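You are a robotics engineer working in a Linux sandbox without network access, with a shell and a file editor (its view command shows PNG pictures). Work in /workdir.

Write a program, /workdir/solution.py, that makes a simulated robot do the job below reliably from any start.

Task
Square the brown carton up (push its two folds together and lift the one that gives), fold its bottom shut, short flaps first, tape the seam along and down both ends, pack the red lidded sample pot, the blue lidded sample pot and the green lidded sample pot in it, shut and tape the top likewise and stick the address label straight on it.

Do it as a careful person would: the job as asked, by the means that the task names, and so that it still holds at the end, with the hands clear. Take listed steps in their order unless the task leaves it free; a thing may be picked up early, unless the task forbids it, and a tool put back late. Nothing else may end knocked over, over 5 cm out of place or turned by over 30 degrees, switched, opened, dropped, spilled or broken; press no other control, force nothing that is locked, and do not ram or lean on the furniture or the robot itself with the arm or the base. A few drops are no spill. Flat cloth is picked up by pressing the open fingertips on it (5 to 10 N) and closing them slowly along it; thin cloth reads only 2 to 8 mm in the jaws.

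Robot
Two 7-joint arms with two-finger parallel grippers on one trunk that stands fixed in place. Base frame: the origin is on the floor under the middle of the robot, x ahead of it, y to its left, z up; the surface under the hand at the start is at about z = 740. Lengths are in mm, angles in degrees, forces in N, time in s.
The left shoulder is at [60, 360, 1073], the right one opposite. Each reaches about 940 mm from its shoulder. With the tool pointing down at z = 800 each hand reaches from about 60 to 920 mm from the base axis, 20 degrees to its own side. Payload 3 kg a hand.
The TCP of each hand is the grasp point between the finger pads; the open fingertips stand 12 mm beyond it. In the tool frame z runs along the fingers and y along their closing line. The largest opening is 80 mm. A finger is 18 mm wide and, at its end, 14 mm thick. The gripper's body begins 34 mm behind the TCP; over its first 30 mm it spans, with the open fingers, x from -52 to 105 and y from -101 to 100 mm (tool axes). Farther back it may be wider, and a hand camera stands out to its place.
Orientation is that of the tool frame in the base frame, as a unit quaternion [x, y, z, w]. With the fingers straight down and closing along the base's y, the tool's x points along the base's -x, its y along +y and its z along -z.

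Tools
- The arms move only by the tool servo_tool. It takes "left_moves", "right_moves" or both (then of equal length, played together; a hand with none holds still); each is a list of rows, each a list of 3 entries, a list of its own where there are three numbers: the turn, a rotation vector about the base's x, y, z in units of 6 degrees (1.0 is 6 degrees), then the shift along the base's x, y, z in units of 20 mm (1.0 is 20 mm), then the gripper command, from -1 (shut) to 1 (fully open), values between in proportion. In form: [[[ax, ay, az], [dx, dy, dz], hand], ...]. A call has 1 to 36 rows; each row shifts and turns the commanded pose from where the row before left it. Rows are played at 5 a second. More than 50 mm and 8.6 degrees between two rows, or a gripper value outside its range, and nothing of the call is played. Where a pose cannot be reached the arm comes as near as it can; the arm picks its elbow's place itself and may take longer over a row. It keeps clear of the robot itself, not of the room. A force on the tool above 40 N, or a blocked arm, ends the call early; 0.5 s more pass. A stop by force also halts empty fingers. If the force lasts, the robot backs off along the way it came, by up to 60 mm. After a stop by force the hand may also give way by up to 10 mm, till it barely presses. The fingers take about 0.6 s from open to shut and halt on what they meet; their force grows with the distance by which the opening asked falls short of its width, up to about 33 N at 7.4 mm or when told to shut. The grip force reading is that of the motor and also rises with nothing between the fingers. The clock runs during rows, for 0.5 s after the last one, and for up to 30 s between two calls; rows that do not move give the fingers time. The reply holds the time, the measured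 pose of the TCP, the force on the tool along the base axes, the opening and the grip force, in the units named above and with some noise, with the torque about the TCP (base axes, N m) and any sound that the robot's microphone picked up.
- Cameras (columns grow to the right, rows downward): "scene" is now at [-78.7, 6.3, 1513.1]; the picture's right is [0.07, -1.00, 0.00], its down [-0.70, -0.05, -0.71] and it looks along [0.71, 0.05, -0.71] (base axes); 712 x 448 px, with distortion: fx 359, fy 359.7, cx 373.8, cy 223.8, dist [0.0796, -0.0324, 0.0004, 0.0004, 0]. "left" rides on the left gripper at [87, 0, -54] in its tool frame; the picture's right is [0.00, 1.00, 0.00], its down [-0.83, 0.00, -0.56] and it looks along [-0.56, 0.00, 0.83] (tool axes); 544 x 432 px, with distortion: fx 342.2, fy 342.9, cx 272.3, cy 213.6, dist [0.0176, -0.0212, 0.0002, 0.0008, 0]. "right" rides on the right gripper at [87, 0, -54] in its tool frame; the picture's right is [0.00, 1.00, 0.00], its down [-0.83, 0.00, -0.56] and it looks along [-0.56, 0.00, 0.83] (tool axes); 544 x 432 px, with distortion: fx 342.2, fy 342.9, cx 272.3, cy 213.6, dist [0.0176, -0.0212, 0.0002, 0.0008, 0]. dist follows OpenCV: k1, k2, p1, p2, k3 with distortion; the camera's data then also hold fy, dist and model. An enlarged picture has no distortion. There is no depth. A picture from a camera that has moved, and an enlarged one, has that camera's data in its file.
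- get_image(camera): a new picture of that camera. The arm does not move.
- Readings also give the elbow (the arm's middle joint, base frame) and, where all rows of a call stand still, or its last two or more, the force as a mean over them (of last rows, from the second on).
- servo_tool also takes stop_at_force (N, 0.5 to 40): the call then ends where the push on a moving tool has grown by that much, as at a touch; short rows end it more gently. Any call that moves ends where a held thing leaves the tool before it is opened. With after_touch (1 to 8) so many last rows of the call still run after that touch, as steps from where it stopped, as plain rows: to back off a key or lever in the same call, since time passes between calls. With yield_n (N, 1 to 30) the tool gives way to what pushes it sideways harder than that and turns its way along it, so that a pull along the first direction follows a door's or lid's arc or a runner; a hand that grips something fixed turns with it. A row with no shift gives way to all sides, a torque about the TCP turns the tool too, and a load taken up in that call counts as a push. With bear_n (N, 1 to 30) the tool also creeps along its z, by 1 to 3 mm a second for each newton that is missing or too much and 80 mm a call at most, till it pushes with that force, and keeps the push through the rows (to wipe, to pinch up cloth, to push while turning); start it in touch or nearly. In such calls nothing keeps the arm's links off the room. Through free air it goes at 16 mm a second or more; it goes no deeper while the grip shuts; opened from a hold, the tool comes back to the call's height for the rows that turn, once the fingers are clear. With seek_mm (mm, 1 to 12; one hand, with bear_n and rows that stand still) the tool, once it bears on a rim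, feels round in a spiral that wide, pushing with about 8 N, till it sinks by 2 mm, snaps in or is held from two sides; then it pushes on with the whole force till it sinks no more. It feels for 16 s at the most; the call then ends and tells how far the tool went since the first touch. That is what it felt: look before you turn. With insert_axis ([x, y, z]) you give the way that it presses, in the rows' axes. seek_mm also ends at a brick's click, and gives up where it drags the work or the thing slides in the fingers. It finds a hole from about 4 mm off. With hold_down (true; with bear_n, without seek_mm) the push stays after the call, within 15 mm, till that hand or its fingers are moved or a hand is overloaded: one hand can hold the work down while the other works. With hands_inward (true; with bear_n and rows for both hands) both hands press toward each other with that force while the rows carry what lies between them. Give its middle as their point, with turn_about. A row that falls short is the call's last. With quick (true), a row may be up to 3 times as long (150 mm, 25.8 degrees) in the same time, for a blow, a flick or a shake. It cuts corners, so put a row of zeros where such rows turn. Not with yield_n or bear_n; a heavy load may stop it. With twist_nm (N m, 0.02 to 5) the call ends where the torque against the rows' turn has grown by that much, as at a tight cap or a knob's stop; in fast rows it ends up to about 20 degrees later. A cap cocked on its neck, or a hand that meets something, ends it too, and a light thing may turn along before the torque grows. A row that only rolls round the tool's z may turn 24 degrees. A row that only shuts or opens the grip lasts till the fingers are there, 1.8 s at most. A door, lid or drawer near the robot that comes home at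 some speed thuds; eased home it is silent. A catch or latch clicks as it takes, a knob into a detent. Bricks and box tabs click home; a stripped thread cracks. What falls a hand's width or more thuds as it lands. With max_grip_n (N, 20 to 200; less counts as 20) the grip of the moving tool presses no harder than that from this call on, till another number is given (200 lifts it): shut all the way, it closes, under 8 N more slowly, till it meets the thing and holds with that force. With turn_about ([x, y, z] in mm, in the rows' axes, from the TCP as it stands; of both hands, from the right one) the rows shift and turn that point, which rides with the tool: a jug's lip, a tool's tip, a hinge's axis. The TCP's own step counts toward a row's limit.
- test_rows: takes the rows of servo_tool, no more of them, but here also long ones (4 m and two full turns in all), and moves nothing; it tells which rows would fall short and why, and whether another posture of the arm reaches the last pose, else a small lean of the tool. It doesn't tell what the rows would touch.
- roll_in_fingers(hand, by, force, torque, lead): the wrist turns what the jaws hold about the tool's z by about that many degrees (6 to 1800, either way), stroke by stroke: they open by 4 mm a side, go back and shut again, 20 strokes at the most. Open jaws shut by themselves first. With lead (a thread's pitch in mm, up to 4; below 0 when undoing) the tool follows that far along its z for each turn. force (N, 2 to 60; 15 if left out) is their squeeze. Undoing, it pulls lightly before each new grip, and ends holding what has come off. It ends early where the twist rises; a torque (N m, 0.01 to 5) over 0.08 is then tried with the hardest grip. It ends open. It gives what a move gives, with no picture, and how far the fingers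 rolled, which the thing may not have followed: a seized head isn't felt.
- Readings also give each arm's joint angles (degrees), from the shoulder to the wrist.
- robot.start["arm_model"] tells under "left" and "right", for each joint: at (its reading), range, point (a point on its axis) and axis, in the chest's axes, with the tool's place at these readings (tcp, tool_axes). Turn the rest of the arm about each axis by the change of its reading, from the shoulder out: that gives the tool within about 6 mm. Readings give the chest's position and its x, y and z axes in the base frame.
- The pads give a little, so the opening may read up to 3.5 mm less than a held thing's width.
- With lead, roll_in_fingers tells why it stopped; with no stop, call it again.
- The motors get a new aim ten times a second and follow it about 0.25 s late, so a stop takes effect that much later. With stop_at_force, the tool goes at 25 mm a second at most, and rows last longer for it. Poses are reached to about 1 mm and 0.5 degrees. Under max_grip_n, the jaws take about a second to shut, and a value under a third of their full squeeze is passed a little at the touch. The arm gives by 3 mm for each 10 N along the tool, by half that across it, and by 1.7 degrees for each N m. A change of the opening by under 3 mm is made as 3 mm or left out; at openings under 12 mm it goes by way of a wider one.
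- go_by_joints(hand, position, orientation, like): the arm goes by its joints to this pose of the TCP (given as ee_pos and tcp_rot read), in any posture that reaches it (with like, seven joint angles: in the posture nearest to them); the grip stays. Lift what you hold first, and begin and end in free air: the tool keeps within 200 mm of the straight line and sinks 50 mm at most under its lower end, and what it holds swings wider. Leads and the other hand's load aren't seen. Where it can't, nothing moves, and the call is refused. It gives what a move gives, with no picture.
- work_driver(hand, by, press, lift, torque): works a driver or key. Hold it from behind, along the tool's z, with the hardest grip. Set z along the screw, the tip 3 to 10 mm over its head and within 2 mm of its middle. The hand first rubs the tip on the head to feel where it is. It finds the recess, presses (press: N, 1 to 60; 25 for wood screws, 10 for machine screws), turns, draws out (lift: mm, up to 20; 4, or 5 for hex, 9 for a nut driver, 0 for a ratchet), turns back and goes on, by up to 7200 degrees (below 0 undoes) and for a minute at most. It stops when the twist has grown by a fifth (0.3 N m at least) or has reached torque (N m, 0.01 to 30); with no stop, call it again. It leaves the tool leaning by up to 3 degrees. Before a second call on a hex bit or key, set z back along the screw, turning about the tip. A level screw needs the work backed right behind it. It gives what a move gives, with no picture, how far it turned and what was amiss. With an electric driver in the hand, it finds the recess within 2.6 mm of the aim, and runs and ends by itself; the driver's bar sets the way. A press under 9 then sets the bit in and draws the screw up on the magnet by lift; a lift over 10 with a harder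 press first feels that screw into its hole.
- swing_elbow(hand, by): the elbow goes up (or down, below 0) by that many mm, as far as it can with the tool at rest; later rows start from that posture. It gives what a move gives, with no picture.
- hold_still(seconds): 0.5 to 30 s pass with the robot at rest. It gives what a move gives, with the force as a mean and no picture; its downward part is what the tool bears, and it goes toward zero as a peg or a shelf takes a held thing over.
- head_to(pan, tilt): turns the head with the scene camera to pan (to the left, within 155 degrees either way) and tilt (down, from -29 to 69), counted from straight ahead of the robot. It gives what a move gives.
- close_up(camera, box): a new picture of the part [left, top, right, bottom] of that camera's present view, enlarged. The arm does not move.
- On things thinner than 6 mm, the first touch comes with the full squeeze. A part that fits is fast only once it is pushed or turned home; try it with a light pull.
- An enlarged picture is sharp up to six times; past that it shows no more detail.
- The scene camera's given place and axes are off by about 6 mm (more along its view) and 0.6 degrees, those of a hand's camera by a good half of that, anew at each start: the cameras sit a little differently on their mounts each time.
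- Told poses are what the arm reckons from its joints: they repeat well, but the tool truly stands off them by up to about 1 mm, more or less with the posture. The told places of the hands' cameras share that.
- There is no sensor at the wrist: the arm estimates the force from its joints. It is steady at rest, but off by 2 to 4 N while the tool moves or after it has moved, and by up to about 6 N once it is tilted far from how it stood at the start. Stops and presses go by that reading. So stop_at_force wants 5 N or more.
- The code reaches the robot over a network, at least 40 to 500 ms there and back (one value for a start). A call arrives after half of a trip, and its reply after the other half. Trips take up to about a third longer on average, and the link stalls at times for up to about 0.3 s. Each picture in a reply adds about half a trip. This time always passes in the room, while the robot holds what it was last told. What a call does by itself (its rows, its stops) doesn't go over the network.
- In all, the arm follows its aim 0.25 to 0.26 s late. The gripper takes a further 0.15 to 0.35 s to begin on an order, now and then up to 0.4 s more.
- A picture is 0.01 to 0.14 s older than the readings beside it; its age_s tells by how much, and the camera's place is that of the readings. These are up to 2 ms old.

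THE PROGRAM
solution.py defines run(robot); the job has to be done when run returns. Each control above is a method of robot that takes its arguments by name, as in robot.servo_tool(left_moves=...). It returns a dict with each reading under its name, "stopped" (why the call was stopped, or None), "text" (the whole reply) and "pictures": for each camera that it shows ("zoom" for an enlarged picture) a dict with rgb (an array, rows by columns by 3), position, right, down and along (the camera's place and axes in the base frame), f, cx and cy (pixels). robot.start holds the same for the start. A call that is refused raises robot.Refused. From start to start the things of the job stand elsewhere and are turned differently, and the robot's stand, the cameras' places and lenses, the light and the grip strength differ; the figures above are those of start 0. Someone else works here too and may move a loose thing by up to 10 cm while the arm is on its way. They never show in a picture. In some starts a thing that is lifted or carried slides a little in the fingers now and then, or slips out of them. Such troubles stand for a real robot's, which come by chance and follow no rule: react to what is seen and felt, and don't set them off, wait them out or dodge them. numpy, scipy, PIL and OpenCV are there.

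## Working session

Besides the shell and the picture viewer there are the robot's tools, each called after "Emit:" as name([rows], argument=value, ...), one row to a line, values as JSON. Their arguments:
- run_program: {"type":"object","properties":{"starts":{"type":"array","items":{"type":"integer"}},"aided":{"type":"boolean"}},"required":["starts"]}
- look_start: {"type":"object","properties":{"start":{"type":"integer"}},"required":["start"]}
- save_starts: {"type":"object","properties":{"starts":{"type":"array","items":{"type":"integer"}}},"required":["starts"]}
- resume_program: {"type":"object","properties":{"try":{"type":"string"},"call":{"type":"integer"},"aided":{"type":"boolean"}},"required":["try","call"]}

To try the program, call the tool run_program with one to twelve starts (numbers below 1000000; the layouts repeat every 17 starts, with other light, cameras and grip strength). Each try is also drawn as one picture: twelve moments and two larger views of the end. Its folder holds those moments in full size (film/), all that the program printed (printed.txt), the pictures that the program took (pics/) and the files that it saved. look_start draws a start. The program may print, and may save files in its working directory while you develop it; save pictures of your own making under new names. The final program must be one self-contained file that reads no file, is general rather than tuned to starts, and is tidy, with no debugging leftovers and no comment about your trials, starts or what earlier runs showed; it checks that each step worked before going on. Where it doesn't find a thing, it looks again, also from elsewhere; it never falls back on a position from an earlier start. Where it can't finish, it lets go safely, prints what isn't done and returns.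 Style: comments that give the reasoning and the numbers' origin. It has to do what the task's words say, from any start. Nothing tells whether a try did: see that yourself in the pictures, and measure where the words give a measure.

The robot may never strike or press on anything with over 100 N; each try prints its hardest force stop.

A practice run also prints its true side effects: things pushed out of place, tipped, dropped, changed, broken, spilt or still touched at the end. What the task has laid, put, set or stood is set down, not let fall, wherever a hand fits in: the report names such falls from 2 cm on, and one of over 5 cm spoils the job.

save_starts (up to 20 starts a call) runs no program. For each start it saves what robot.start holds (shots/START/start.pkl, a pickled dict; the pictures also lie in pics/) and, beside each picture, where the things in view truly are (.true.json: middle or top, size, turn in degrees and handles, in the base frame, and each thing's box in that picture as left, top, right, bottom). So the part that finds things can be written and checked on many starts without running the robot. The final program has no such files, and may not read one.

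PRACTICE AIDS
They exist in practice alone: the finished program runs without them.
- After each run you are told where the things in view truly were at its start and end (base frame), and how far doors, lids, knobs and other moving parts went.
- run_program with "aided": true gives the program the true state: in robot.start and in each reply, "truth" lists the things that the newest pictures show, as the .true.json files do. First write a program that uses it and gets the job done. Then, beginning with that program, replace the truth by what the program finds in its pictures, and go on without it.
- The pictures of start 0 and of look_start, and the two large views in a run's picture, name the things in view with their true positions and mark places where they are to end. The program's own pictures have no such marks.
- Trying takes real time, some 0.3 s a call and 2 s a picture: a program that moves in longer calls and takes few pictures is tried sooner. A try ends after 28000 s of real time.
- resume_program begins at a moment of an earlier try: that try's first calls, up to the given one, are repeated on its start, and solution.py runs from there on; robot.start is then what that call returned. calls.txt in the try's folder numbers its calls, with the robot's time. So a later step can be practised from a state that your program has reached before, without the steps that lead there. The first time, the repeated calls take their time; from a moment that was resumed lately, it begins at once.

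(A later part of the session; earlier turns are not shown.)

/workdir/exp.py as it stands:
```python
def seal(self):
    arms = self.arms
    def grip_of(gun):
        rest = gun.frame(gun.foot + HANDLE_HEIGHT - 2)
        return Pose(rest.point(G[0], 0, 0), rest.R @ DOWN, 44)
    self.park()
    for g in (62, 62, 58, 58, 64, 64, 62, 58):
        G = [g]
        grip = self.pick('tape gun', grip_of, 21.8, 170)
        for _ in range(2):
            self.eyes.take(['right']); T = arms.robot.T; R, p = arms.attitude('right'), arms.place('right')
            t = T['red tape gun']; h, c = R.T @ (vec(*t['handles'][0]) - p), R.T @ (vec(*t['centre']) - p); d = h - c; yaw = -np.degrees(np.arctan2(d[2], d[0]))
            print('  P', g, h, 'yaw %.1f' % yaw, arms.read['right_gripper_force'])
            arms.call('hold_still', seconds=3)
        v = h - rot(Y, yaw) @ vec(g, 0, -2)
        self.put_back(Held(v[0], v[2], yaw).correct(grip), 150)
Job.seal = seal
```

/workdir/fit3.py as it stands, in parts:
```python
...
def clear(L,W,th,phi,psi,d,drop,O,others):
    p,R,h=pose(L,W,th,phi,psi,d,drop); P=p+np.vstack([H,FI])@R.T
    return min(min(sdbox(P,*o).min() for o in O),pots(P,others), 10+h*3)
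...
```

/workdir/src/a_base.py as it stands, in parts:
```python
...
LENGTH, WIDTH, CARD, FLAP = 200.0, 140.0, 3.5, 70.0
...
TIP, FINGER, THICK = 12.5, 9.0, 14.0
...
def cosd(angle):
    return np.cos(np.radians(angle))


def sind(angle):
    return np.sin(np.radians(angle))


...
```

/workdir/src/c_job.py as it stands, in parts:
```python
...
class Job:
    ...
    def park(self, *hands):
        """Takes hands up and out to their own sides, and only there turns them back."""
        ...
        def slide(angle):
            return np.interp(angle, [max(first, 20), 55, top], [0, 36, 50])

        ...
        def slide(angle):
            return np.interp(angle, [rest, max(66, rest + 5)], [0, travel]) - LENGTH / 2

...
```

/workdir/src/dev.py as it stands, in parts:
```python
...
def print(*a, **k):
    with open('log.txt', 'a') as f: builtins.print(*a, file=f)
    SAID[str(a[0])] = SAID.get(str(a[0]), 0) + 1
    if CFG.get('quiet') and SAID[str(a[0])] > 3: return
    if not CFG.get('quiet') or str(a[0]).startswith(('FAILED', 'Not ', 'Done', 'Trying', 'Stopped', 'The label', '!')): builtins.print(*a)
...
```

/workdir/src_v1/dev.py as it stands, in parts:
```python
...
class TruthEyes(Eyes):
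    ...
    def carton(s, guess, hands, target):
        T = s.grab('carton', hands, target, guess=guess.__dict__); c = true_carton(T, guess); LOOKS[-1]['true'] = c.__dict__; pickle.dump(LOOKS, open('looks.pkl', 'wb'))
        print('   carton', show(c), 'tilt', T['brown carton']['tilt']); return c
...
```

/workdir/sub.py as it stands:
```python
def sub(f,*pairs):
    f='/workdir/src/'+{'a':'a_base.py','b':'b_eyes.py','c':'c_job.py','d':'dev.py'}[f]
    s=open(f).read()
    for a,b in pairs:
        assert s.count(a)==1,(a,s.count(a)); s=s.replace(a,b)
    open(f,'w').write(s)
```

```bash
cd /workdir && ls runs/101_start18 runs/101_start18/film | head -50; grep -n "STOP" runs/101_start18/log.txt | cut -c1-900; grep -n "STOP" runs/101_start27/log.txt | cut -c1-900; cat src/dev.py | sed -n 1,188p
```

```text
runs/101_start18:
calls.txt
film
film.png
log.txt
looks.pkl
order.pkl
pics
printed.txt
solution.py
state01.pkl

runs/101_start18/film:
00_0s.png
01_4s.png
02_18s.png
03_32s.png
04_39s.png
05_55s.png
06_61s.png
07_73s.png
08_82s.png
09_89s.png
10_97s.png
11_97s.png
12:! STOP 45 ('overfold', 1124) stopped in row 14 (right hand): the force on the tool passed its limit [550.3, 93.8, 769.1] [-0.5, 2.3, -1.1] [0.04, -0.23, -0.13] [-15.1, 41.4, 39.2, 129.4, 20.7, 8.5, -94.8] [321.8, 376.9, 1268.0] [582.2, -141.0, 895.4] [-0.1, 0.0, 3.1] [-0.48, 0.05, 0.12] [43.3, 17.5, -22.9, 126.7, 39.7, 36.3, -10.0] [204.0, -267.8, 1352.0]
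13:! STOP 46 ('let_back', 1113) stopped in row 3 (right hand): the force on the tool passed its limit  [551.5, 92.9, 770.6] [-1.8, 1.8, -2.0] [0.24, -0.28, 0.06] [-15.1, 41.3, 39.1, 129.0, 20.4, 9.1, -95.0] [321.0, 377.0, 1267.9] [583.1, -145.2, 895.4] [1.1, -2.2, 2.1] [-0.3, 0.0, 0.21] [41.6, 17.4, -21.7, 126.8, 42.4, 36.4, -12.4] [206.0, -272.1, 1352.1]
12:! STOP 45 ('overfold', 1124) stopped in row 18 (left hand): the force on the tool passed its limit  [548.7, 88.3, 772.8] [-2.4, 0.7, 1.2] [0.31, -0.13, 0.16] [-26.6, 48.6, 47.6, 130.3, 8.0, 6.8, -90.2] [332.1, 428.1, 1239.9] [577.6, -103.2, 888.9] [-1.8, -1.7, 1.4] [-0.01, -0.16, -0.21] [43.5, 19.7, -20.0, 124.4, 45.6, 36.9, -11.8] [210.0, -257.0, 1344.1]

# ======================= development harness =======================
import pickle, os, json, traceback, copy, dataclasses
np.set_printoptions(precision=1, suppress=True, linewidth=200)
CFG = json.load(open('/workdir/cfg.json'))
import builtins, warnings
warnings.simplefilter('ignore'); SAID = {}
def print(*a, **k):
    with open('log.txt', 'a') as f: builtins.print(*a, file=f)
    SAID[str(a[0])] = SAID.get(str(a[0]), 0) + 1
    if CFG.get('quiet') and SAID[str(a[0])] > 3: return
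    if not CFG.get('quiet') or str(a[0]).startswith(('FAILED', 'Not ', 'Done', 'Trying', 'Stopped', 'The label', '!')): builtins.print(*a)
ORDER = []
class Proxy:
    def __init__(s, robot, n):
        s.r, s.n, s.start, s.T, s.shots, s.Refused = robot, n, robot.start, {}, [], robot.Refused; s.last = robot.start
    def __getattr__(s, name):
        if name.startswith('__'): raise AttributeError(name)
        f = getattr(s.r, name)
        def call(**k):
            n = int(CFG.get('trace', 0)); keys = [a for a in k if a.endswith('_moves')]
            if not n or name != 'servo_tool': return call1(**k)
            line = [x.lineno for x in traceback.extract_stack() if x.name not in ('move', 'both', 'call', 'nudge', 'roll', '_', '<lambda>')][-1]
            if not CFG.get('l0', 0) <= line <= CFG.get('l1', 1e9): return call1(**k)
            for i in range(0, len(k[keys[0]]), n):
                r = call1(**{a: (v[i:i + n] if a in keys else v) for a, v in k.items()})
                ang = ''
                if CFG.get('pics'):
                    s.T = {}; s.close_up(camera='scene', box=[280, 130, 520, 280])
                    ang = ' '.join('%s=%.0f' % (''.join(w[0] for w in a.split()), x['now']) for a, x in sorted(s.T.items()) if 'now' in x and (abs(x['now']) > 2.5) and a != 'back wall') + ' ' + str([s.T.get('brown carton', {}).get(a) for a in ('centre', 'yaw', 'tilt')])
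                print('    @%d.%d' % (line, i + n), *['%s%s F%s' % (h[0], np.round(r[h + '_ee_pos']).astype(int), np.round(r[h + '_force']).astype(int)) for h in SIDE], r['right_finger_gap'], ang)
                if r['stopped'] or 'short by' in r['text']: break
            return r
        def call1(**k):
            r = f(**k); s.n += 1
            where = [(x.name, x.lineno) for x in traceback.extract_stack() if x.name not in ('move', 'both', 'call', 'call1', 'nudge', 'roll', '_', '<lambda>')][-1]
            if r.get('stopped') and not k.get('stop_at_force') == 6: print('! STOP', s.n, where, r['stopped'][:70], *[r[h + x] for h in SIDE for x in ('_ee_pos', '_force', '_wrist_torque', '_joint angles', '_elbow')])
            if 'short by' in r['text']: print('! SHORT', s.n, where, [l[-120:] for l in r['text'].split('\n') if 'short by' in l], r['left_joint angles'], r['right_joint angles'])
            if name == 'go_by_joints': print('   joints', k['hand'], s.last[k['hand'] + '_joint angles'], '->', r[k['hand'] + '_joint angles'], 'off', np.array(r[k['hand'] + '_ee_pos']) - k['position'], '%.1fs' % (r['time'] - s.last['time']), r['text'][:150].replace('\n', '|') if CFG.get('joints') else '')
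            for l in r['text'].split('\n'):
                if l.startswith('heard:') and set(l[6:].replace(',', ' ').split()) - {'rip'}: print('!   heard' if 'thud' in l or 'crack' in l else '   heard', s.n, where, l[6:])
            if 'left_force' in r:
                s.last = r
                for h in SIDE:
                    j = r[h + '_joint angles']
                    if CFG.get('jl') and h == 'left' and name in ('servo_tool', 'go_by_joints') and j != s.__dict__.get('jl') and ('left_moves' in k or 'like' in k): s.__dict__['jl'] = j; print('   J', where[1], np.round(j).astype(int).tolist())
                    if max(abs(j[0]), abs(j[2]), abs(j[4])) > 155 or abs(j[1]) > 93 or j[5] < -25 or not -200 < j[6] < 114: print('   near limit', where, h, j)
            if r.get('truth'):
                t = r['truth']; t = t['things'] if isinstance(t, dict) else t
                s.T.update({x['name'].replace('brown carton ', ''): x for x in t})
            for cam in r.get('pictures') or {}: s.shots.append(len(ORDER)); ORDER.append(cam); pickle.dump(ORDER, open('order.pkl', 'wb'))
            if 'left_force' in r:
                for h in SIDE: s.fmax[h] = max(s.fmax[h], np.linalg.norm(r[h + '_force']))
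                if CFG.get('forces') and name == 'servo_tool' and CFG.get('l0', 0) <= where[1] <= CFG.get('l1', 1e9) and max(np.linalg.norm(r[h + '_force']) for h in SIDE) > CFG['forces']: print('    F', where, r['left_force'], r['right_force'], r['right_finger_gap'], np.round(r['right_ee_pos']), [l for l in r['text'].split('\n') if l.startswith('heard')], r['right_wrist_torque'], *([r['right_joint angles'], r['left_joint angles'], r['left_ee_pos'], r['left_wrist_torque']] if CFG.get('joints') else ()))
                if CFG.get('shots') and name == 'servo_tool' and CFG.get('l0', 0) <= where[1] <= CFG.get('l1', 1e9):
                    c = JOB[0].eyes.scene.project(JOB[0].top_frame().point(CFG.get('sx', -110), 0, -10)); w = CFG['shots']
                    s.T = {}; s.close_up(camera='scene', box=[int(c[0] - w), int(c[1] - w * .75), int(c[0] + w), int(c[1] + w * .75)])
                    g = s.T.get('red tape gun')
                    if g: print('      gun', JOB[0].top_frame().local(vec(*g['centre'])), JOB[0].top_frame().local(vec(*g['handles'][0])), {k: v for k, v in g.items() if k not in ('centre', 'handles', 'name', 'box', 'size')})
            return r
        return call
def true_carton(T, guess):
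    c = T['brown carton']
    if guess.rests_on == 'side':
        w = T.get('left wall') or T.get('right wall')
        yaw = c['yaw']
        if 'left wall' in T and 'right wall' in T:
            d = vec(*T['right wall']['centre']) - T['left wall']['centre']; yaw = np.degrees(np.arctan2(d[1], d[0]))
        return Carton(c['centre'][0], c['centre'][1], yaw, 'side', w['now'] if w else 180 - T['back wall']['now'])
    def pairs(a, b):
        out = [(vec(*T[a + ' %s flap' % e]['pivot']), vec(*T[b + ' %s flap' % e]['pivot'])) for e in ('top', 'bottom') if a + ' %s flap' % e in T and b + ' %s flap' % e in T]
        wa = 'brown carton' if a == 'front' else a + ' wall'
        if wa in T and b + ' wall' in T: out.append((vec(*T[wa]['centre']), vec(*T[b + ' wall']['centre'])))
        return np.array(out).reshape(-1, 2, 3)
    L, W = pairs('left', 'right'), pairs('front', 'back')
    if guess.rests_on == 'end':
        m = (vec(*c['centre']) + T['back wall']['centre']) / 2 if 'back wall' in T else (vec(*T['left wall']['centre']) + T['right wall']['centre']) / 2
        ax = [T[k]['axis'] for k in T if k.startswith(('left ', 'right ')) and 'flap' in k][0]
        return Carton(m[0], m[1], nearest(np.degrees(np.arctan2(ax[1], ax[0])) - 90, 0, 180), 'end', **ALL_SHUT)
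    m = np.concatenate([L, W]).mean((0, 1))
    ang = lambda d: np.degrees(np.arctan2(d[1], d[0]))
    yaw = nearest(ang((L[:, 1] - L[:, 0]).mean(0)), guess.yaw, 180) if len(L) else guess.yaw
    shear = nearest(ang((W[:, 1] - W[:, 0]).mean(0)) - yaw, 90, 180) if len(W) else guess.shear
    fl = [getattr(guess, n) for n in FLAPS]; R = rot(Z, yaw)
    for k, t in T.items():
        if 'flap' in k and t['pivot'][2] > 830:
            d = R.T @ (vec(*t['pivot']) - m)
            fl[(0 if d[0] > 0 else 1) if abs(d[0]) > abs(d[1]) else (2 if d[1] > 0 else 3)] = t['now']
    return Carton(m[0], m[1], yaw, guess.rests_on, shear, *fl)
def true_of(t, T):
    try:
        if isinstance(t, Carton): return true_carton(T, t)
        if isinstance(t, Gun): g = T['red tape gun']; return Gun(*g['handles'][0][:2], g['yaw'])
        if isinstance(t, Pot): return replace(t, x=T[t.colour + ' lidded sample pot']['centre'][0], y=T[t.colour + ' lidded sample pot']['centre'][1])
        if isinstance(t, (Label, Feeder)): l = T['address label']; return replace(t, x=l['centre'][0], y=l['centre'][1], yaw=nearest(l['yaw'] + 90, t.yaw, 180))
    except Exception: return None
def show(t):
    if t is None: return 'None'
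    names = ('x', 'y', 'yaw') + ((('shear',) + (FLAPS if t.rests_on in CREASE_Z else ())) if isinstance(t, Carton) else ())
    s = '%s %s' % (getattr(t, 'rests_on', getattr(t, 'name', 'held')), np.array([getattr(t, n) for n in names]))
    u = true_of(t, JOB[0].arms.robot.T)
    if u:
        e = np.array([getattr(t, n) - getattr(u, n) for n in names]); s += ' err %s' % e
        if abs(e[:4]).max() > 4 or abs(e).max() > 12: s += ' <<<'
    return ' '.join(s.split())
GUN = [0]; LOOKS = []; STAGE = ['']; JOB = [None]
def wrap(cls, name):
    def deco(f):
        old = getattr(cls, name); setattr(cls, name, lambda s, *a, **k: f(old, s, *a, **k))
    return deco
def caller(): return [x.name for x in traceback.extract_stack() if x.name not in ('<lambda>', '_', 'caller', 'take')][-3:]
@wrap(Eyes, 'take')
def _(old, s, *a, **k):
    r = s.arms.robot; r.shots = []; who = caller()
    if not (who[-1] in ('look', 'survey') and LOOKS and LOOKS[-1]['n'] >= r.n - 1 and LOOKS[-1]['who'] == who): r.T = {}
    v = old(s, *a, **k)
    LOOKS.append(dict(kind=k.pop('kind', who[-1]), who=who, n=r.n, stage=STAGE[0], read={k: v for k, v in s.arms.read.items() if k not in ('pictures', 'truth', 'arm_model')}, shots=r.shots, T=copy.deepcopy(r.T), mounts=s.mounts.copy(), known=s.known.copy(), carton=JOB[0].carton and JOB[0].carton.__dict__, expected=JOB[0].expected and JOB[0].expected.__dict__))
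    pickle.dump(LOOKS, open('looks.pkl', 'wb')); return v
@wrap(Eyes, 'refine')
def _(old, s, *a, **k):
    o = old(s, *a, **k); s.shares = o[1]; s.seen = o[0]; return o
@wrap(Eyes, 'find')
def _(old, s, guesses, views, reach=36, turn=12, fixed=()):
    o = old(s, guesses, views, reach, turn, fixed); t = s.seen[0]
    if not o or not isinstance(t, Carton): print('   find' if o else '! not found', caller()[-1], show(t), 'q %.2f best %.2f' % (s.shares[0], max(fitness(t.solids(), [v], 3, fixed)[0, 0] for v in views)))
    return o
@wrap(Eyes, 'still_there')
def _(old, s, *a, **k):
    o = old(s, *a, **k); print('   still' if o else '! gone', show(s.seen[0]), 'q %.2f d %.1f' % (s.shares[0], s.seen[0].apart(a[0]))); return o
@wrap(Eyes, 'in_hand')
def _(old, s, *a, **k):
    o = old(s, *a, **k)
    if o and isinstance(o.thing, Gun): o = replace(o, x=o.x + CFG.get('gunx', 0))
    print('   in hand' if o else '! not in hand', show(o or s.seen[0]), 'q %.2f' % s.shares[0]); return o
@wrap(Job, 'inspect_gun')
def _(old, s):
    o = old(s); print('!   roller moved' if o > 7 else '    roller moved', '%.1f' % o); return o
@wrap(Job, 'look')
def _(old, s, *a, **k):
    o = old(s, *a, **k); t = show(o); print('!  look' if '<<<' in t else '   look', caller()[-1], t, 'q %.2f' % s.eyes.shares[0]); return o
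def snap(job, kind):
    a = job.arms; job.eyes.take(['right']); LOOKS[-1]['kind'] = kind
    T = a.robot.T; R, p = a.attitude('right'), a.place('right')
    if kind.startswith('gun') and 'red tape gun' in T:
        g = T['red tape gun']; h, c = R.T @ (vec(*g['handles'][0]) - p), R.T @ (vec(*g['centre']) - p); d = h - c; yaw = -np.degrees(np.arctan2(d[2], d[0])); t = h - rot(Y, yaw) @ vec(GUN_GRIP, 0, -2); v = vec(t[0], t[2], yaw)
        ch = abs(v - GUN[0]).max() if kind != 'gun lifted' else abs(v).max() - 1; GUN[0] = v
        print('!   slid' if ch > 2.2 or abs(h[1]) > 3 else '   ', kind, v, 'y %.0f' % h[1], a.gap('right'), 'FL', a.force('left'), T.get('brown carton', {}).get('centre'))
    if kind.startswith('pot'):
        for n, t in T.items():
            if 'pot' in n and t['centre'][2] > 880: v = R.T @ (vec(*t['centre']) - p); print('!   slid' if abs(v - (-6.5, 0, 22)).max() > 4 else '   ', kind, v, t.get('tilt'), a.gap('right'))
Job.snap = snap
@wrap(Arms, 'move')
def _(old, s, *a, **k):
    o = old(s, *a, **k)
    lines = [x.lineno for x in traceback.extract_stack()]
    for key in [k for k in CFG if k.startswith('fail')]:
        if CFG[key] in lines: CFG[key] = -1; raise Failed('injected ' + key)
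    return o
def pack_(x):
    if dataclasses.is_dataclass(x): return ('thing', type(x).__name__, x.__dict__)
    return {k: pack_(v) for k, v in x.items()} if isinstance(x, dict) else x
def unpack_(x):
    if isinstance(x, tuple) and x and isinstance(x[0], str) and x[0] == 'thing': return globals()[x[1]](**x[2])
    return {k: unpack_(v) for k, v in x.items()} if isinstance(x, dict) else x
if CFG.get('exp'): exec(open('/workdir/exp.py').read())
def run(robot):
    st = pickle.load(open(CFG['state'], 'rb')) if CFG.get('state') else None
    p = Proxy(robot, st['n'] if st else 0); p.fmax = {h: 0 for h in SIDE}
    if st and 'left_ee_pos' not in p.start: p.start = st['read']
    job = JOB[0] = Job(p)
    if st:
        job.arms.aim = {h: Pose(*v) for h, v in st['aim'].items()}
        job.__dict__.update(unpack_(st['job'])); job.eyes.mounts[:], job.eyes.known = st['eyes']
    for i, (name, step) in enumerate(job.plan()):
        if st and i < st['i']: continue
        if i >= CFG.get('stop', 99): return
        if i:
            d = pack_({k: v for k, v in job.__dict__.items() if k not in ('arms', 'eyes', 'release', 'gun')})
            pickle.dump(dict(i=i, n=p.n, job=d, aim={h: tuple(v) for h, v in job.arms.aim.items()}, read={k: v for k, v in job.arms.read.items() if k not in ('pictures', 'truth')},
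                             eyes=(job.eyes.mounts, job.eyes.known)), open('state%02d.pkl' % i, 'wb'))
        STAGE[0] = name; p.fmax = {h: 0 for h in SIDE}
        print('%d %s [call %d t%.0f]' % (i, name, p.n, job.arms.read.get('time', 0)))
        try: job.attempt(step, int(CFG.get('tries', 3)))
        except Exception as e:
            print('FAILED', i, traceback.format_exc(limit=-3)[-900:] if not isinstance(e, Failed) else (e, [f.lineno for f in traceback.extract_tb(e.__traceback__)][1:]))
            p.get_image(camera='scene'); p.close_up(camera='scene', box=[280, 110, 520, 290]); return
        print('   fmax %.0f %.0f' % tuple(p.fmax.values()), job.arms.sounds or ''); job.arms.sounds.clear()
    print('Done.')
```

```bash
cd /workdir && python3 - <<'P'
import cv2, glob
fs=['runs/101_start18/film/09_89s.png','runs/101_start18/film/10_97s.png']
im=[cv2.imread(f) for f in fs]; print(im[0].shape)
import numpy as np
cv2.imwrite('v/m.png', np.hstack(im))
P
sed -n 38,50p runs/101_start18/calls.txt | cut -c1-200; ls runs/101_start18/pics | tail -4; ./ln "arms.move(left=[backstop(a) for a in angles],"
```

```text
(400, 640, 3)
38 81.9 s servo_tool
39 82.1 s get_image
40 82.5 s get_image
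41 82.8 s close_up
42 88.6 s servo_tool
43 90.5 s servo_tool
44 92.1 s servo_tool
45 95.4 s servo_tool
46 96.6 s servo_tool
47 96.8 s get_image
48 97.1 s close_up
059_scene.json
059_scene.png
060_zoom.json
060_zoom.png
1124
```

View /workdir/v/m.png

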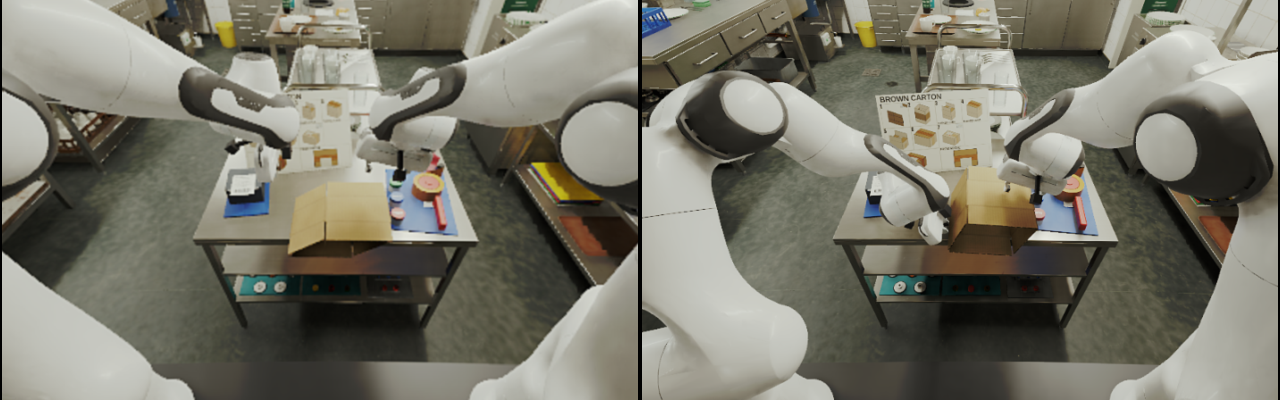

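```bash
cd /workdir && ./mk from 101:18 1 trace=2 l0=1124 l1=1125 pics=1 stop=2 tries=1
```

```text
resume 101_start18 call 16
```

Emit:
resume_program(try="101_start18", call=16, aided=true)

```text
start 18: the program ran to its end; ended at 131 s after 61 calls; force stops 0; side effects: none; picture: runs/102_start18/film.png
truly, at the start (base frame, mm): brown carton middle [714.0, 65.0, 742.0], turned -94.0 degrees; red lidded sample pot middle [594.0, -214.0, 770.0], turned -96.0 degrees; brown carton inside top [665.0, 68.0, 813.0], turned -94.0 degrees; blue lidded sample pot middle [673.0, -222.0, 770.0], turned -96.0 degrees; green lidded sample pot middle [752.0, -230.0, 770.0], turned -96.0 degrees; address label middle [689.0, 310.0, 823.0], turned -83.0 degrees; brown carton right bottom flap middle [615.0, -99.0, 744.0], turned to -0.0 degrees (shut 90.0, open 0.0); red tape gun middle [698.0, -350.0, 777.0], turned -6.0 degrees; brown carton back bottom flap middle [613.0, -68.0, 751.0], turned to 0.0 degrees (shut 90.0, open 0.0); sample board middle [709.0, -311.0, 744.0], turned -96.0 degrees; brown carton left bottom flap middle [629.0, 101.0, 748.0], turned to 0.0 degrees (shut 90.0, open 0.0); brown carton front bottom flap middle [623.0, 71.0, 742.0], turned to 0.0 degrees (shut 90.0, open 0.0); brown carton right wall middle [702.0, -105.0, 744.0], turned to 2.0 degrees (shut 90.0, open 0.0); brown carton back wall middle [704.0, -75.0, 751.0], turned to 178.0 degrees (shut 90.0, open 0.0); label feeder middle [722.0, 314.0, 785.0], turned -83.0 degrees; brown carton left wall middle [716.0, 95.0, 748.0], turned to 2.0 degrees (shut 90.0, open 0.0)
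truly, at the end (base frame, mm): brown carton middle [580.0, -12.0, 742.0], turned -90.0 degrees; red lidded sample pot middle [594.0, -214.0, 770.0], turned -96.0 degrees; blue lidded sample pot middle [673.0, -222.0, 770.0], turned -96.0 degrees; green lidded sample pot middle [752.0, -230.0, 770.0], turned -96.0 degrees; address label middle [689.0, 310.0, 823.0], turned -83.0 degrees; brown carton back bottom flap middle [488.0, -31.0, 884.0], turned to 0.0 degrees (shut 90.0, open 0.0); brown carton back wall middle [580.0, -31.0, 884.0], turned to 97.8 degrees (shut 90.0, open 0.0); brown carton left bottom flap middle [492.0, 81.0, 813.0], turned to 0.0 degrees (shut 90.0, open 0.0); brown carton right bottom flap middle [492.0, -123.0, 813.0], turned to -0.0 degrees (shut 90.0, open 0.0); brown carton left wall middle [580.0, 80.0, 813.0], turned to 82.2 degrees (shut 90.0, open 0.0); brown carton right wall middle [579.0, -123.0, 813.0], turned to 82.2 degrees (shut 90.0, open 0.0); brown carton back top flap middle [671.0, -31.0, 884.0], turned to 0.0 degrees (shut 90.0, open 0.0); brown carton left top flap middle [667.0, 80.0, 813.0], turned to 0.0 degrees (shut 90.0, open 0.0); brown carton right top flap middle [667.0, -123.0, 813.0], turned to -0.0 degrees (shut 90.0, open 0.0); brown carton front bottom flap middle [488.0, -12.0, 742.0], turned to 0.1 degrees (shut 90.0, open 0.0); brown carton front top flap middle [671.0, -12.0, 742.0], turned to 0.2 degrees (shut 90.0, open 0.0)
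truly, parts that move: brown carton right bottom flap turns from 90 (shut) to 0 (open) degrees: -0 at the start, -0 to -0 on the way, -0 at the end; brown carton back bottom flap turns from 90 (shut) to 0 (open) degrees: 0 at the start, 0 to 0 on the way, 0 at the end; brown carton left bottom flap turns from 90 (shut) to 0 (open) degrees: 0 at the start, 0 to 0 on the way, 0 at the end; brown carton front bottom flap turns from 90 (shut) to 0 (open) degrees: 0 at the start, 0 to 0.1 on the way, 0.1 at the end; brown carton right wall turns from 90 (shut) to 0 (open) degrees: 2 at the start, 2 to 135 on the way, 82.2 at the end; brown carton back wall turns from 90 (shut) to 0 (open) degrees: 178 at the start, 45 to 178 on the way, 97.8 at the end; brown carton left wall turns from 90 (shut) to 0 (open) degrees: 2 at the start, 2 to 135 on the way, 82.2 at the end; brown carton right top flap turns from 90 (shut) to 0 (open) degrees: -0 at the start, -0 to -0 on the way, -0 at the end
1 square the carton [call 16 t19]
   still side [713.3 65.5 -93.9 2. ] err [-1.7 0.5 0.4 0. ] q 0.45 d 1.0
   near limit ('slide_flat', 1017) right [43.3, 8.4, -17.8, 118.8, 3.1, 53.1, 114.0]
   look slide_flat side [576.4 86.8 -90.2 2. ] err [-1.6 -1.2 -0.2 0. ] q 0.44
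   near limit ('sweep', 1055) right [41.3, 16.8, -12.1, 125.2, 5.3, 38.5, 115.8]
   look push_folds side [577. 37.2 -90.4 35.6] err [-1. -0.8 -0.1 -0.1] q 0.42
    @1124.2 l[548 142 757] F[ 1  3 -2] r[ 576 -135  842] F[-1 -3  1] 79.9 lw=42 rw=42 [[579.0, 31.0, 742.0], -90.0, 0]
    @1124.4 l[547 128 758] F[ 1  4 -2] r[ 577 -139  853] F[ 0 -6  2] 79.9 lw=49 rw=49 [[579.0, 17.0, 743.0], -90.0, 1]
    @1124.6 l[548 114 762] F[ 0  6 -3] r[ 578 -142  864] F[ 1 -7  5] 80.2 lw=57 rw=57 [[580.0, 2.0, 745.0], -90.0, 2]
    @1124.8 l[548 101 765] F[-1  8 -4] r[ 577 -143  873] F[ 0 -7 10] 80.2 lw=65 rw=65 [[579.0, -12.0, 747.0], -90.0, 3]
    @1124.10 l[548  89 766] F[-1  8 -3] r[ 578 -143  880] F[ 3 -8  9] 80.2 lw=71 rw=71 [[580.0, -25.0, 749.0], -90.0, 4]
    @1124.12 l[548  81 769] F[-1  9 -5] r[ 578 -139  885] F[  2 -10  12] 80.2 lw=78 rw=78 [[580.0, -33.0, 751.0], -89.0, 5]
    @1124.14 l[548  81 770] F[-1  3 -6] r[ 578 -127  889] F[ 0 -8 10] 80.2 lw=85 rw=85 [[580.0, -33.0, 752.0], -89.0, 6]
    @1124.16 l[548  82 770] F[-1  1 -6] r[ 578 -115  891] F[ 0 -5 12] 80.2 lw=91 rw=91 [[580.0, -33.0, 753.0], -89.0, 6]
    @1124.18 l[548  85 772] F[-3  2 -4] r[ 578 -104  891] F[ 1 -5 10] 79.9 lw=95 rw=95 [[580.0, -32.0, 751.0], -89.0, 5]
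   joints left [-110.8, 19.8, 143.1, 136.5, -9.2, 47.8, -16.7] -> [16.8, -16.2, 12.8, 136.3, 12.2, 48.4, -33.0] off [-0.4 -0.5 -0.2] 8.3s 
   look overfold side [578. -11.9 -90.1 82.2] err [-2. 0.1 0.2 -0. ] q 0.51
   fmax 33 36
```

```bash
cd /workdir && python3 - <<'P'
from sub import sub
sub('c',("""            lean = np.interp(angle, [40, 72], [0, 35])
            z = np.interp(angle, [40, 72], [4, 16]) + 2 * FINGER * sind(lean)
            x = slide(angle) + (z - CARD) / np.tan(np.radians(angle)) - CARD / sind(angle) + 1.5
            x -= off + 1.2 * max(0, angle - 87)
""","""            # The fingertips stay on one spot, 23 mm up the wall: sliding upward they would lift the carton.
            lean = np.interp(angle, [40, 72], [0, 35])
            z = CARD + 23 * sind(angle) + CARD * cosd(angle)
            x = slide(angle) + 23 * cosd(angle) - CARD * sind(angle) + 1.5
            x -= off + 1.2 * max(0, angle - 87)
"""))
P
./mk from 101:18 1 trace=2 l0=1125 l1=1133 pics=1 stop=2 tries=1; ./ln "arms.move(left=[backstop(a) for a in angles],"
```

```text
resume 101_start18 call 16
1125
```

Emit:
resume_program(try="101_start18", call=16, aided=true)

```text
start 18: the program ran to its end; ended at 133 s after 67 calls; force stops 0; side effects: none; picture: runs/103_start18/film.png
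truly, at the start (base frame, mm): brown carton middle [714.0, 65.0, 742.0], turned -94.0 degrees; red lidded sample pot middle [594.0, -214.0, 770.0], turned -96.0 degrees; brown carton inside top [665.0, 68.0, 813.0], turned -94.0 degrees; blue lidded sample pot middle [673.0, -222.0, 770.0], turned -96.0 degrees; green lidded sample pot middle [752.0, -230.0, 770.0], turned -96.0 degrees; address label middle [689.0, 310.0, 823.0], turned -83.0 degrees; brown carton right bottom flap middle [615.0, -99.0, 744.0], turned to -0.0 degrees (shut 90.0, open 0.0); red tape gun middle [698.0, -350.0, 777.0], turned -6.0 degrees; brown carton back bottom flap middle [613.0, -68.0, 751.0], turned to 0.0 degrees (shut 90.0, open 0.0); sample board middle [709.0, -311.0, 744.0], turned -96.0 degrees; brown carton left bottom flap middle [629.0, 101.0, 748.0], turned to 0.0 degrees (shut 90.0, open 0.0); brown carton front bottom flap middle [623.0, 71.0, 742.0], turned to 0.0 degrees (shut 90.0, open 0.0); brown carton right wall middle [702.0, -105.0, 744.0], turned to 2.0 degrees (shut 90.0, open 0.0); brown carton back wall middle [704.0, -75.0, 751.0], turned to 178.0 degrees (shut 90.0, open 0.0); label feeder middle [722.0, 314.0, 785.0], turned -83.0 degrees; brown carton left wall middle [716.0, 95.0, 748.0], turned to 2.0 degrees (shut 90.0, open 0.0)
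truly, at the end (base frame, mm): brown carton middle [580.0, -15.0, 742.0], turned -90.0 degrees; red lidded sample pot middle [594.0, -214.0, 770.0], turned -96.0 degrees; blue lidded sample pot middle [673.0, -222.0, 770.0], turned -96.0 degrees; green lidded sample pot middle [752.0, -230.0, 770.0], turned -96.0 degrees; address label middle [689.0, 310.0, 823.0], turned -83.0 degrees; brown carton back bottom flap middle [488.0, -34.0, 884.0], turned to 0.0 degrees (shut 90.0, open 0.0); brown carton back wall middle [580.0, -34.0, 884.0], turned to 97.6 degrees (shut 90.0, open 0.0); brown carton left bottom flap middle [492.0, 77.0, 813.0], turned to 0.0 degrees (shut 90.0, open 0.0); brown carton right bottom flap middle [492.0, -126.0, 813.0], turned to -0.0 degrees (shut 90.0, open 0.0); brown carton left wall middle [579.0, 77.0, 813.0], turned to 82.4 degrees (shut 90.0, open 0.0); brown carton right wall middle [580.0, -126.0, 813.0], turned to 82.4 degrees (shut 90.0, open 0.0); brown carton back top flap middle [671.0, -33.0, 884.0], turned to 0.0 degrees (shut 90.0, open 0.0); brown carton left top flap middle [667.0, 77.0, 813.0], turned to 0.0 degrees (shut 90.0, open 0.0); brown carton right top flap middle [667.0, -126.0, 813.0], turned to -0.0 degrees (shut 90.0, open 0.0); brown carton front bottom flap middle [488.0, -15.0, 742.0], turned to 0.1 degrees (shut 90.0, open 0.0); brown carton front top flap middle [671.0, -15.0, 742.0], turned to 0.1 degrees (shut 90.0, open 0.0)
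truly, parts that move: brown carton right bottom flap turns from 90 (shut) to 0 (open) degrees: -0 at the start, -0 to -0 on the way, -0 at the end; brown carton back bottom flap turns from 90 (shut) to 0 (open) degrees: 0 at the start, 0 to 0 on the way, 0 at the end; brown carton left bottom flap turns from 90 (shut) to 0 (open) degrees: 0 at the start, 0 to 0 on the way, 0 at the end; brown carton front bottom flap turns from 90 (shut) to 0 (open) degrees: 0 at the start, 0 to 0.2 on the way, 0.1 at the end; brown carton right wall turns from 90 (shut) to 0 (open) degrees: 2 at the start, 2 to 135 on the way, 82.4 at the end; brown carton back wall turns from 90 (shut) to 0 (open) degrees: 178 at the start, 45 to 178 on the way, 97.6 at the end; brown carton left wall turns from 90 (shut) to 0 (open) degrees: 2 at the start, 2 to 135 on the way, 82.4 at the end; brown carton back top flap turns from 90 (shut) to 0 (open) degrees: 0 at the start, 0 to 0 on the way, 0 at the end
1 square the carton [call 16 t19]
   still side [713. 64.4 -93.8 2. ] err [-2. -0.6 0.5 0. ] q 0.44 d 0.5
   look slide_flat side [576.5 86.7 -90. 2. ] err [-1.5 -1.3 0. 0. ] q 0.44
   near limit ('sweep', 1055) right [40.9, 16.6, -11.9, 125.7, 5.3, 38.2, 115.5]
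   look push_folds side [576.8 37.3 -90.2 34. ] err [-1.2 -0.7 0. 0. ] q 0.42
    @1125.2 l[548 123 775] F[ 0 12  4] r[ 575 -140  840] F[ -2 -10   4] 79.9 lw=39 rw=39 [[579.0, 32.0, 742.0], -90.0, 0]
    @1125.4 l[548 111 777] F[2 7 4] r[ 574 -142  850] F[ 0 -7  3] 79.9 lw=47 rw=47 [[579.0, 17.0, 742.0], -90.0, 0]
    @1125.6 l[548 102 778] F[-1  8  7] r[ 574 -144  859] F[ 2 -6  0] 79.9 lw=52 rw=52 [[579.0, 5.0, 742.0], -90.0, 0]
    @1125.8 l[549  94 777] F[0 8 6] r[ 575 -144  868] F[ 1 -8  3] 79.9 lw=58 rw=58 [[580.0, -6.0, 742.0], -90.0, 0]
    @1125.10 l[549  85 777] F[-2  8  7] r[ 575 -144  875] F[ 3 -6  6] 79.9 lw=64 rw=63 [[580.0, -18.0, 742.0], -90.0, 0]
    @1125.12 l[549  79 776] F[-4 10  7] r[ 575 -142  882] F[ 0 -8  8] 79.9 lw=69 rw=69 [[580.0, -28.0, 742.0], -90.0, 0]
    @1125.14 l[548  80 774] F[-2  3  5] r[ 574 -127  882] F[ 1 -4  3] 79.9 lw=78 rw=78 [[579.0, -33.0, 742.0], -90.0, 0]
    @1125.16 l[547  81 773] F[-2  3  3] r[ 574 -115  885] F[ 1 -5  1] 79.9 lw=85 rw=85 [[579.0, -34.0, 742.0], -89.0, 0]
    @1125.18 l[548  84 773] F[-3  4 -1] r[ 574 -105  885] F[ 1 -8 -1] 79.9 lw=89 rw=89 [[579.0, -33.0, 742.0], -89.0, 0]
    @1128.2 l[548  84 773] F[-3  5 -1] r[ 575 -105  885] F[ 0 -7  4] 79.9 lw=89 rw=89 [[580.0, -33.0, 742.0], -89.0, 0]
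    @1128.4 l[547  84 773] F[-2  4 -1] r[ 575 -105  884] F[-1 -7  8] 79.9 lw=89 rw=89 [[579.0, -33.0, 742.0], -89.0, 0]
    @1128.2 l[547  84 773] F[-2  4 -1] r[ 575 -105  884] F[-2 -7 12] 79.9 lw=89 rw=89 [[579.0, -33.0, 742.0], -89.0, 0]
    @1128.4 l[547  84 773] F[-1  4 -1] r[ 575 -105  884] F[-4 -7 17] 80.2 lw=89 rw=89 [[579.0, -33.0, 742.0], -89.0, 0]
    @1128.2 l[547  84 773] F[-1  4 -1] r[ 575 -105  884] F[-6 -8 23] 80.2 lw=89 rw=89 [[580.0, -33.0, 742.0], -89.0, 0]
   joints left [-110.8, 19.9, 143.5, 136.6, -9.6, 47.5, -16.3] -> [16.1, -16.2, 13.4, 136.3, 12.4, 48.4, -33.3] off [ 0.   0.  -0.4] 8.3s 
   look overfold side [578.2 -15.3 -90. 82.4] err [-1.8 -0.3 -0.2 -0. ] q 0.50
   fmax 31 34
```

```bash
cd /workdir && python3 - <<'P'
from sub import sub
sub('c',('''        """Puts down what is carried and takes both hands clear."""
        release, self.release = self.release, None
        if release:
            release()
        self.park()
''','''        """Puts down what is carried and takes both hands clear. A stop on the way does not hinder the rest."""
        release, self.release = self.release, None
        for action in filter(None, (release, self.park)):
            for _ in range(2):
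                with suppress(Failed, self.arms.robot.Refused):
                    action()
                    break
'''))
sub('a',("from collections import namedtuple\n","from collections import namedtuple\nfrom contextlib import suppress\n"))
P
./lg 101_start29 5 36 170; echo; ./lg 101_start30 5 30 170; ./lg 101_start30 10 34 170
```

```text
5 shut and tape the bottom [call 89 t183]
 look hold_seam flaps [608.3 -5. -2.2 86.9 90. 90. 43.6 90. ] err [ 0.1 -0.7 0.1 -0.6 -0.2 -0.8 0.5 0.2] q 0.48
 look hold_seam flaps [607.3 -7.3 -0.1 87. 90. 90. 90. 90. ] err [-0.7 -0.8 0.8 -0.7 -0.2 -0.8 -0.3 -0.3] q 0.56
 joints right [36.1, -10.1, -31.0, 126.8, -5.8, 61.9, 8.2] -> [2.0, -8.3, 1.4, 126.8, 0.0, 61.5, 3.2] off [-0.5 0.1 0.3] 1.8s 
 find approach tape gun [ 608.3 -367.7 1.9] err [ 0.3 0.3 -0.1] q 0.80 best 0.74
 still tape gun [ 610.5 -367.8 2.2] err [2.5 0.2 0.2] q 0.69 d 2.2
 gun lifted [ 0.4 -0.6 0.4] y -0 22.1 FL [-2.4 1.5 14.1] [604.0, -79.0, 866.0]
 gun aside [ 0. -0.6 1.6] y -0 22.1 FL [-2.3 1.7 14.1] [604.0, -79.0, 866.0]
 in hand held [-0.6 0.7 1.9] q 0.54
 roller moved 6.3
! slid gun mid [-2.3 -0.4 1.1] y 1 22.1 FL [-1.2 1.9 15.2] [604.0, -79.0, 866.0]
 heard 136 ('lay_strip', 1469) snap, rip, snap
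 heard 139 ('lay_strip', 1474) snap
! slid gun aside [-4.7 -0.9 1.2] y 0 22.1 FL [-1.6 1.6 15. ] [605.0, -78.0, 866.0]
 in hand held [-0.4 -0.2 1.5] q 0.51
 roller moved 1.9
 heard 146 ('lay_strip', 1462) snap, rip
! slid gun mid [-7.5 -0.9 0.8] y 3 22.9 FL [-1.5 2.1 15. ] [605.0, -78.0, 866.0]
 heard 150 ('lay_strip', 1469) snap, rip, snap
 heard 153 ('lay_strip', 1474) snap
! slid gun aside [-10.4 -0.8 0.2] y -0 22.1 FL [-1.1 1.7 15.2] [607.0, -78.0, 866.0]
 in hand held [-6.6 -0.8 0.9] q 0.52
 roller moved 2.5
Trying again: the tape does not run along the seam from wall to wall in one piece.
 look attempt flaps [610. -6.2 0.3 86.7 90. 88. 90. 90. ] err [-0.3 -0.1 0.4 -0.6 -0.1 -2.7 -0.3 -0.1] q 0.40
 look hold_seam flaps [609.5 -6.6 0.2 86.1 90. 88.8 90. 90. ] err [-0.7 -0.1 0.5 -1.4 -0.1 -1.9 -0.3 -0.2] q 0.41
! look hold_seam flaps [610. -8.1 0.7 86.7 90. 88.6 70.7 90. ] err [ -0.3 -0.5 1. -0.8 -0.1 -2. -19.6 -0.2] <<< q 0.42
 find approach tape gun [ 613.4 -368.2 1.8] err [ 0.4 -0.2 -0.2] q 0.81 best 0.70
 still tape gun [ 615.3 -368.4 2.1] err [ 2.3 -0.4 0.1] q 0.74 d 2.0
 gun lifted [-0.3 -1.1 0.9] y 0 22.1 FL [-3.3 1.9 13.8] [607.0, -79.0, 866.0]
 gun aside [-1. -1.7 1.3] y -1 22.1 FL [-1.5 1.4 13.7] [607.0, -79.0, 866.0]
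 in hand held [-1.6 -0.8 1.5] q 0.56
 roller moved 3.7
 heard 204 ('lay_strip', 1462) snap, rip
! slid gun mid [-3.6 -1.3 0.7] y 2 22.4 FL [-1.3 1.8 15.6] [607.0, -79.0, 866.0]
 heard 211 ('lay_strip', 1469) snap

5 shut and tape the bottom [call 88 t196]
 look hold_seam flaps [605.9 -22.1 -1.2 87.2 90. 90. 41.6 90. ] err [-1.1 -0.1 -0.1 0. -0.7 -1.3 -0.5 1.9] q 0.45
 look hold_seam flaps [605.6 -23.4 1. 87.5 90. 90. 90. 90. ] err [-0.9 -0.5 0.2 0.1 -0.7 -1.3 -0.3 -0.4] q 0.48
 joints right [-131.3, 11.7, 136.9, 126.4, -9.1, 62.5, 10.5] -> [-0.5, -8.3, 3.8, 126.7, 0.4, 61.6, 3.2] off [ 0.1 -0.3 0.4] 4.8s 
 find approach tape gun [ 596.1 -381.5 0.8] err [-0.9 0.5 -0.2] q 0.76 best 0.74
 still tape gun [ 598.4 -381.2 1.1] err [1.4 0.8 0.1] q 0.65 d 2.4
 gun lifted [-2. -0.1 1.5] y 0 22.0 FL [ 1.5 -1.3 14.8] [604.0, -95.0, 866.0]
 gun aside [-2.2 0.5 2.3] y 0 22.0 FL [-0.8 -0.6 13.9] [604.0, -95.0, 866.0]
 in hand held [-1.9 0.5 2.7] q 0.53
! roller moved 8.8
 gun mid [-2.9 0.3 1.9] y 0 22.0 FL [-1.8 -0.1 17.8] [604.0, -95.0, 866.0]
 heard 137 ('lay_strip', 1474) snap
! slid gun aside [-5.2 0.7 2.6] y 0 22.0 FL [ 1.2 -1.3 12.5] [606.0, -95.0, 866.0]
 in hand held [-6.8 -1.8 2. ] q 0.63
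 roller moved 4.8
 look seal flaps [607.9 -23.5 1.2 87.1 90. 90. 90. 90. ] err [-0.1 0.3 0.3 -0.5 -0.6 -1.2 -0.3 -0.2] q 0.36
 fmax 18 7 ['snap']
6 turn the carton over [call 150 t345]
 look turn_over end [651.3 -21.3 -2. 89.7] err [-0.7 -3.3 -0.3 -0.3] q 0.38
 look turn_over bottom [605.1 -15.7 -2. 93. -0.8 -0.5 1.1 2.6] err [-0.9 0.2 -0.1 0.4 -0.7 -0.6 -0.3 1.2] q 0.40
 fmax 11 11 
7 open the top flaps [call 170 t396]
 look splay bottom [605. -16.3 -2.7 92.7 -52.4 -55.6 -64.1 -64.6] err [-1. 0.2 -0.2 0.1 1.6 0.3 -0.8 -0.4] q 0.49
 fmax 9 8 
8 pack the pots [call 184 t431]
 find approach red pot [ 570.6 -241.7 0. ] err [-1.4 -1.7 0. ] q 0.64 best 1.10
 still red pot [ 570.7 -242. 0. ] err [-1.3 -2. 0. ] q 0.67 d 0.3
 pot held [-8.5 0.8 21.5] 22 47.2
 find approach blue pot [ 649.3 -240.4 0. ] err [-0.7 -1.4 0. ] q 0.63 best 1.07
! gone blue pot [ 647.9 -239.2 0. ] err [75.9 46.8 0. ] <<< q 0.01 d 1.8
10 shut and tape the top [call 258 t567]
 look shut_in_turn bottom [604.7 -17. -2.3 92.7 90. 90. 90. -65.8] err [-0.6 0. -0.1 0.1 0. 0. -0.3 -1.7] q 0.49
 look hold_seam bottom [604.8 -16.6 -2.3 93.3 90. 90. 40.6 90. ] err [-0.6 0.4 -0.1 0.7 0. 0. -0.2 -0.3] q 0.51
 look hold_seam bottom [604.3 -17.5 -1.8 92.6 90. 90. 90. 90. ] err [-1. -0.5 0.4 -0. 0. 0. -0.3 -0.3] q 0.59
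 find approach tape gun [ 591. -381.1 -0.9] err [-1. 4.9 -1.9] <<< q 0.66 best 0.75
 still tape gun [ 593.2 -384.5 0.8] err [ 1.2 1.5 -0.2] q 0.43 d 4.4
 gun lifted [-0.1 -0.8 0.1] y 1 22.0 FL [-0.9 -1.1 19.9] [606.0, -89.0, 797.0]
! slid gun aside [-0.4 -0.9 3.3] y -0 22.0 FL [-0.9 -1.4 20.4] [606.0, -89.0, 797.0]
 in hand held [-0.8 1.5 4.3] q 0.51
! roller moved 14.3
 gun mid [-0.3 -0.6 3.2] y 0 22.0 FL [-0.6 -1.2 19.8] [606.0, -89.0, 797.0]
 heard 311 ('lay_strip', 1469) snap, rip, snap
 heard 313 ('lay_strip', 1471) rip, snap, rip
 heard 314 ('lay_strip', 1474) snap
 gun aside [-1.5 -0.3 4.2] y 1 22.0 FL [ 1.3 -2.1 16.2] [607.0, -89.0, 797.0]
 in hand held [-2.6 4.4 4.3] q 0.47
 roller moved 3.0
 gun mid [-3.1 -0.6 3.2] y 1 22.3 FL [ 2.4 -2.7 15.6] [607.0, -89.0, 797.0]
 heard 323 ('lay_strip', 1469) snap, rip, snap
 heard 326 ('lay_strip', 1471) rip, snap, rip
 heard 327 ('lay_strip', 1474) snap
 gun aside [-4.4 -0.9 3.2] y -0 22.0 FL [ 3. -2.8 15.6] [607.0, -89.0, 797.0]
 in hand held [-7.3 6.5 4.3] q 0.52
 roller moved 1.6
 joints left [-101.6, 32.8, 108.5, 125.1, -32.9, 69.9, 22.4] -> [12.5, -8.5, -14.2, 126.7, -2.4, 61.7, -0.2] off [ 0. 0. -0.2] 4.3s 
Trying again: the tape does not run along the seam from wall to wall in one piece.
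 look attempt bottom [605.9 -16.6 -2. 93.3 90. 90. 90. 90. ] err [-0.6 0.3 -0.2 1.1 0. 0. -0.3 -0.2] q 0.41
 look hold_seam bottom [606.7 -16.8 -2.2 93.9 90. 90. 90. 90. ] err [-0.3 0.1 -0.4 1.3 0.1 0.1 -0.2 -0.2] q 0.41
 look hold_seam bottom [606.1 -17.7 -1.6 92.5 90. 90. 90. 90. ] err [-0.9 -0.7 0.1 -0. 0.1 0.1 -0.2 -0.2] q 0.47
 find approach tape gun [ 589.5 -376.1 -0.9] err [-0.5 0.9 0.1] q 0.75 best 0.76
 still tape gun [ 591.9 -375.9 -0.6] err [1.9 1.1 0.4] q 0.64 d 2.5
 gun lifted [ 0. -1.6 1. ] y 1 22.0 FL [-1.3 2.9 18.8] [608.0, -89.0, 797.0]
 gun aside [ 0.4 -1.2 1.2] y -1 22.0 FL [-0.9 2.4 18.5] [608.0, -89.0, 797.0]
 in hand held [-1.3 1.4 1.1] q 0.55
```

```bash
cd /workdir && ./lg 101_start30 10 50 170 | tail -16 | head -9; ./lg 101_start29 5 50 170 | tail -15 | head -8; grep -h "heard" runs/10[01]_start*/log.txt | awk '{$2="";print}' | sort | uniq -c; ./mk quiet; ./ln "top |= roll((30, 9, -10))"; ./ln "return far == top"
```

```text
 roller moved 4.7
 heard 377 ('lay_strip', 1462) snap, rip
 gun mid [-1. -0.9 1.5] y 0 22.0 FL [-0.3 1.2 17.8] [608.0, -89.0, 797.0]
 heard 386 ('lay_strip', 1471) rip, snap, rip
 heard 387 ('lay_strip', 1474) snap
 gun aside [-3.1 -0.4 1.8] y -2 22.0 FL [-0.3 0.1 15.6] [608.0, -89.0, 797.0]
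 in hand held [-5.7 -0.7 1.2] q 0.53
 roller moved 1.9
 gun mid [-3.3 -1.2 1.2] y 0 22.0 FL [-0.5 -0.3 16.8] [608.0, -89.0, 797.0]
 heard 211 ('lay_strip', 1469) snap
 heard 215 ('lay_strip', 1474) snap
 gun aside [-5.8 -1.6 1.6] y -0 22.1 FL [-1.1 2.4 14.7] [609.0, -79.0, 866.0]
 in hand held [-8.9 -0.4 1.1] q 0.59
 roller moved 1.0
 gun mid [-6.8 -1.8 1. ] y 1 22.1 FL [-0.7 1.9 14.5] [609.0, -79.0, 866.0]
 heard 229 ('lay_strip', 1474) snap
 gun aside [-8.3 -1.8 1.2] y 0 22.1 FL [ 0.4 1.2 15.1] [610.0, -78.0, 866.0]
      1 !  141 ('inspect_gun', 1427) thud
      3 heard  ('lay_strip', 1462) snap, rip
      1 heard  ('lay_strip', 1469) snap
      4 heard  ('lay_strip', 1469) snap, rip, snap
      4 heard  ('lay_strip', 1471) rip, snap, rip
     15 heard  ('lay_strip', 1474) snap
     11 heard  ('lay_strip', 1475) snap
      2 heard  ('return_gun', 1436) snap
1468
1479
```

```bash
cd /workdir && python3 - <<'P'
import re
s=open('src/dev.py').read()
s=s.replace("r['right_finger_gap'], ang)\n","r['right_finger_gap'], ang, r['right_wrist_torque'][1], *[l[7:] for l in r['text'].split('\\n') if l.startswith('heard:')])\n                if JOB[0] and r is not None: said += [l for l in r['text'].split('\\n') if l.startswith('heard:')]\n")
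s=s.replace("            for i in range(0, len(k[keys[0]]), n):\n","            said = []\n            for i in range(0, len(k[keys[0]]), n):\n")
s=s.replace("                if r['stopped'] or 'short by' in r['text']: break\n            return r\n","                if r['stopped'] or 'short by' in r['text']: break\n            r = dict(r); r['text'] = '\\n'.join([l for l in r['text'].split('\\n') if not l.startswith('heard:')] + said)\n            return r\n")
open('src/dev.py','w').write(s)
P
./mk from 101:30 10 trace=3 l0=1468 l1=1477 stop=11 tries=1
```

```text
resume 101_start30 call 258
```

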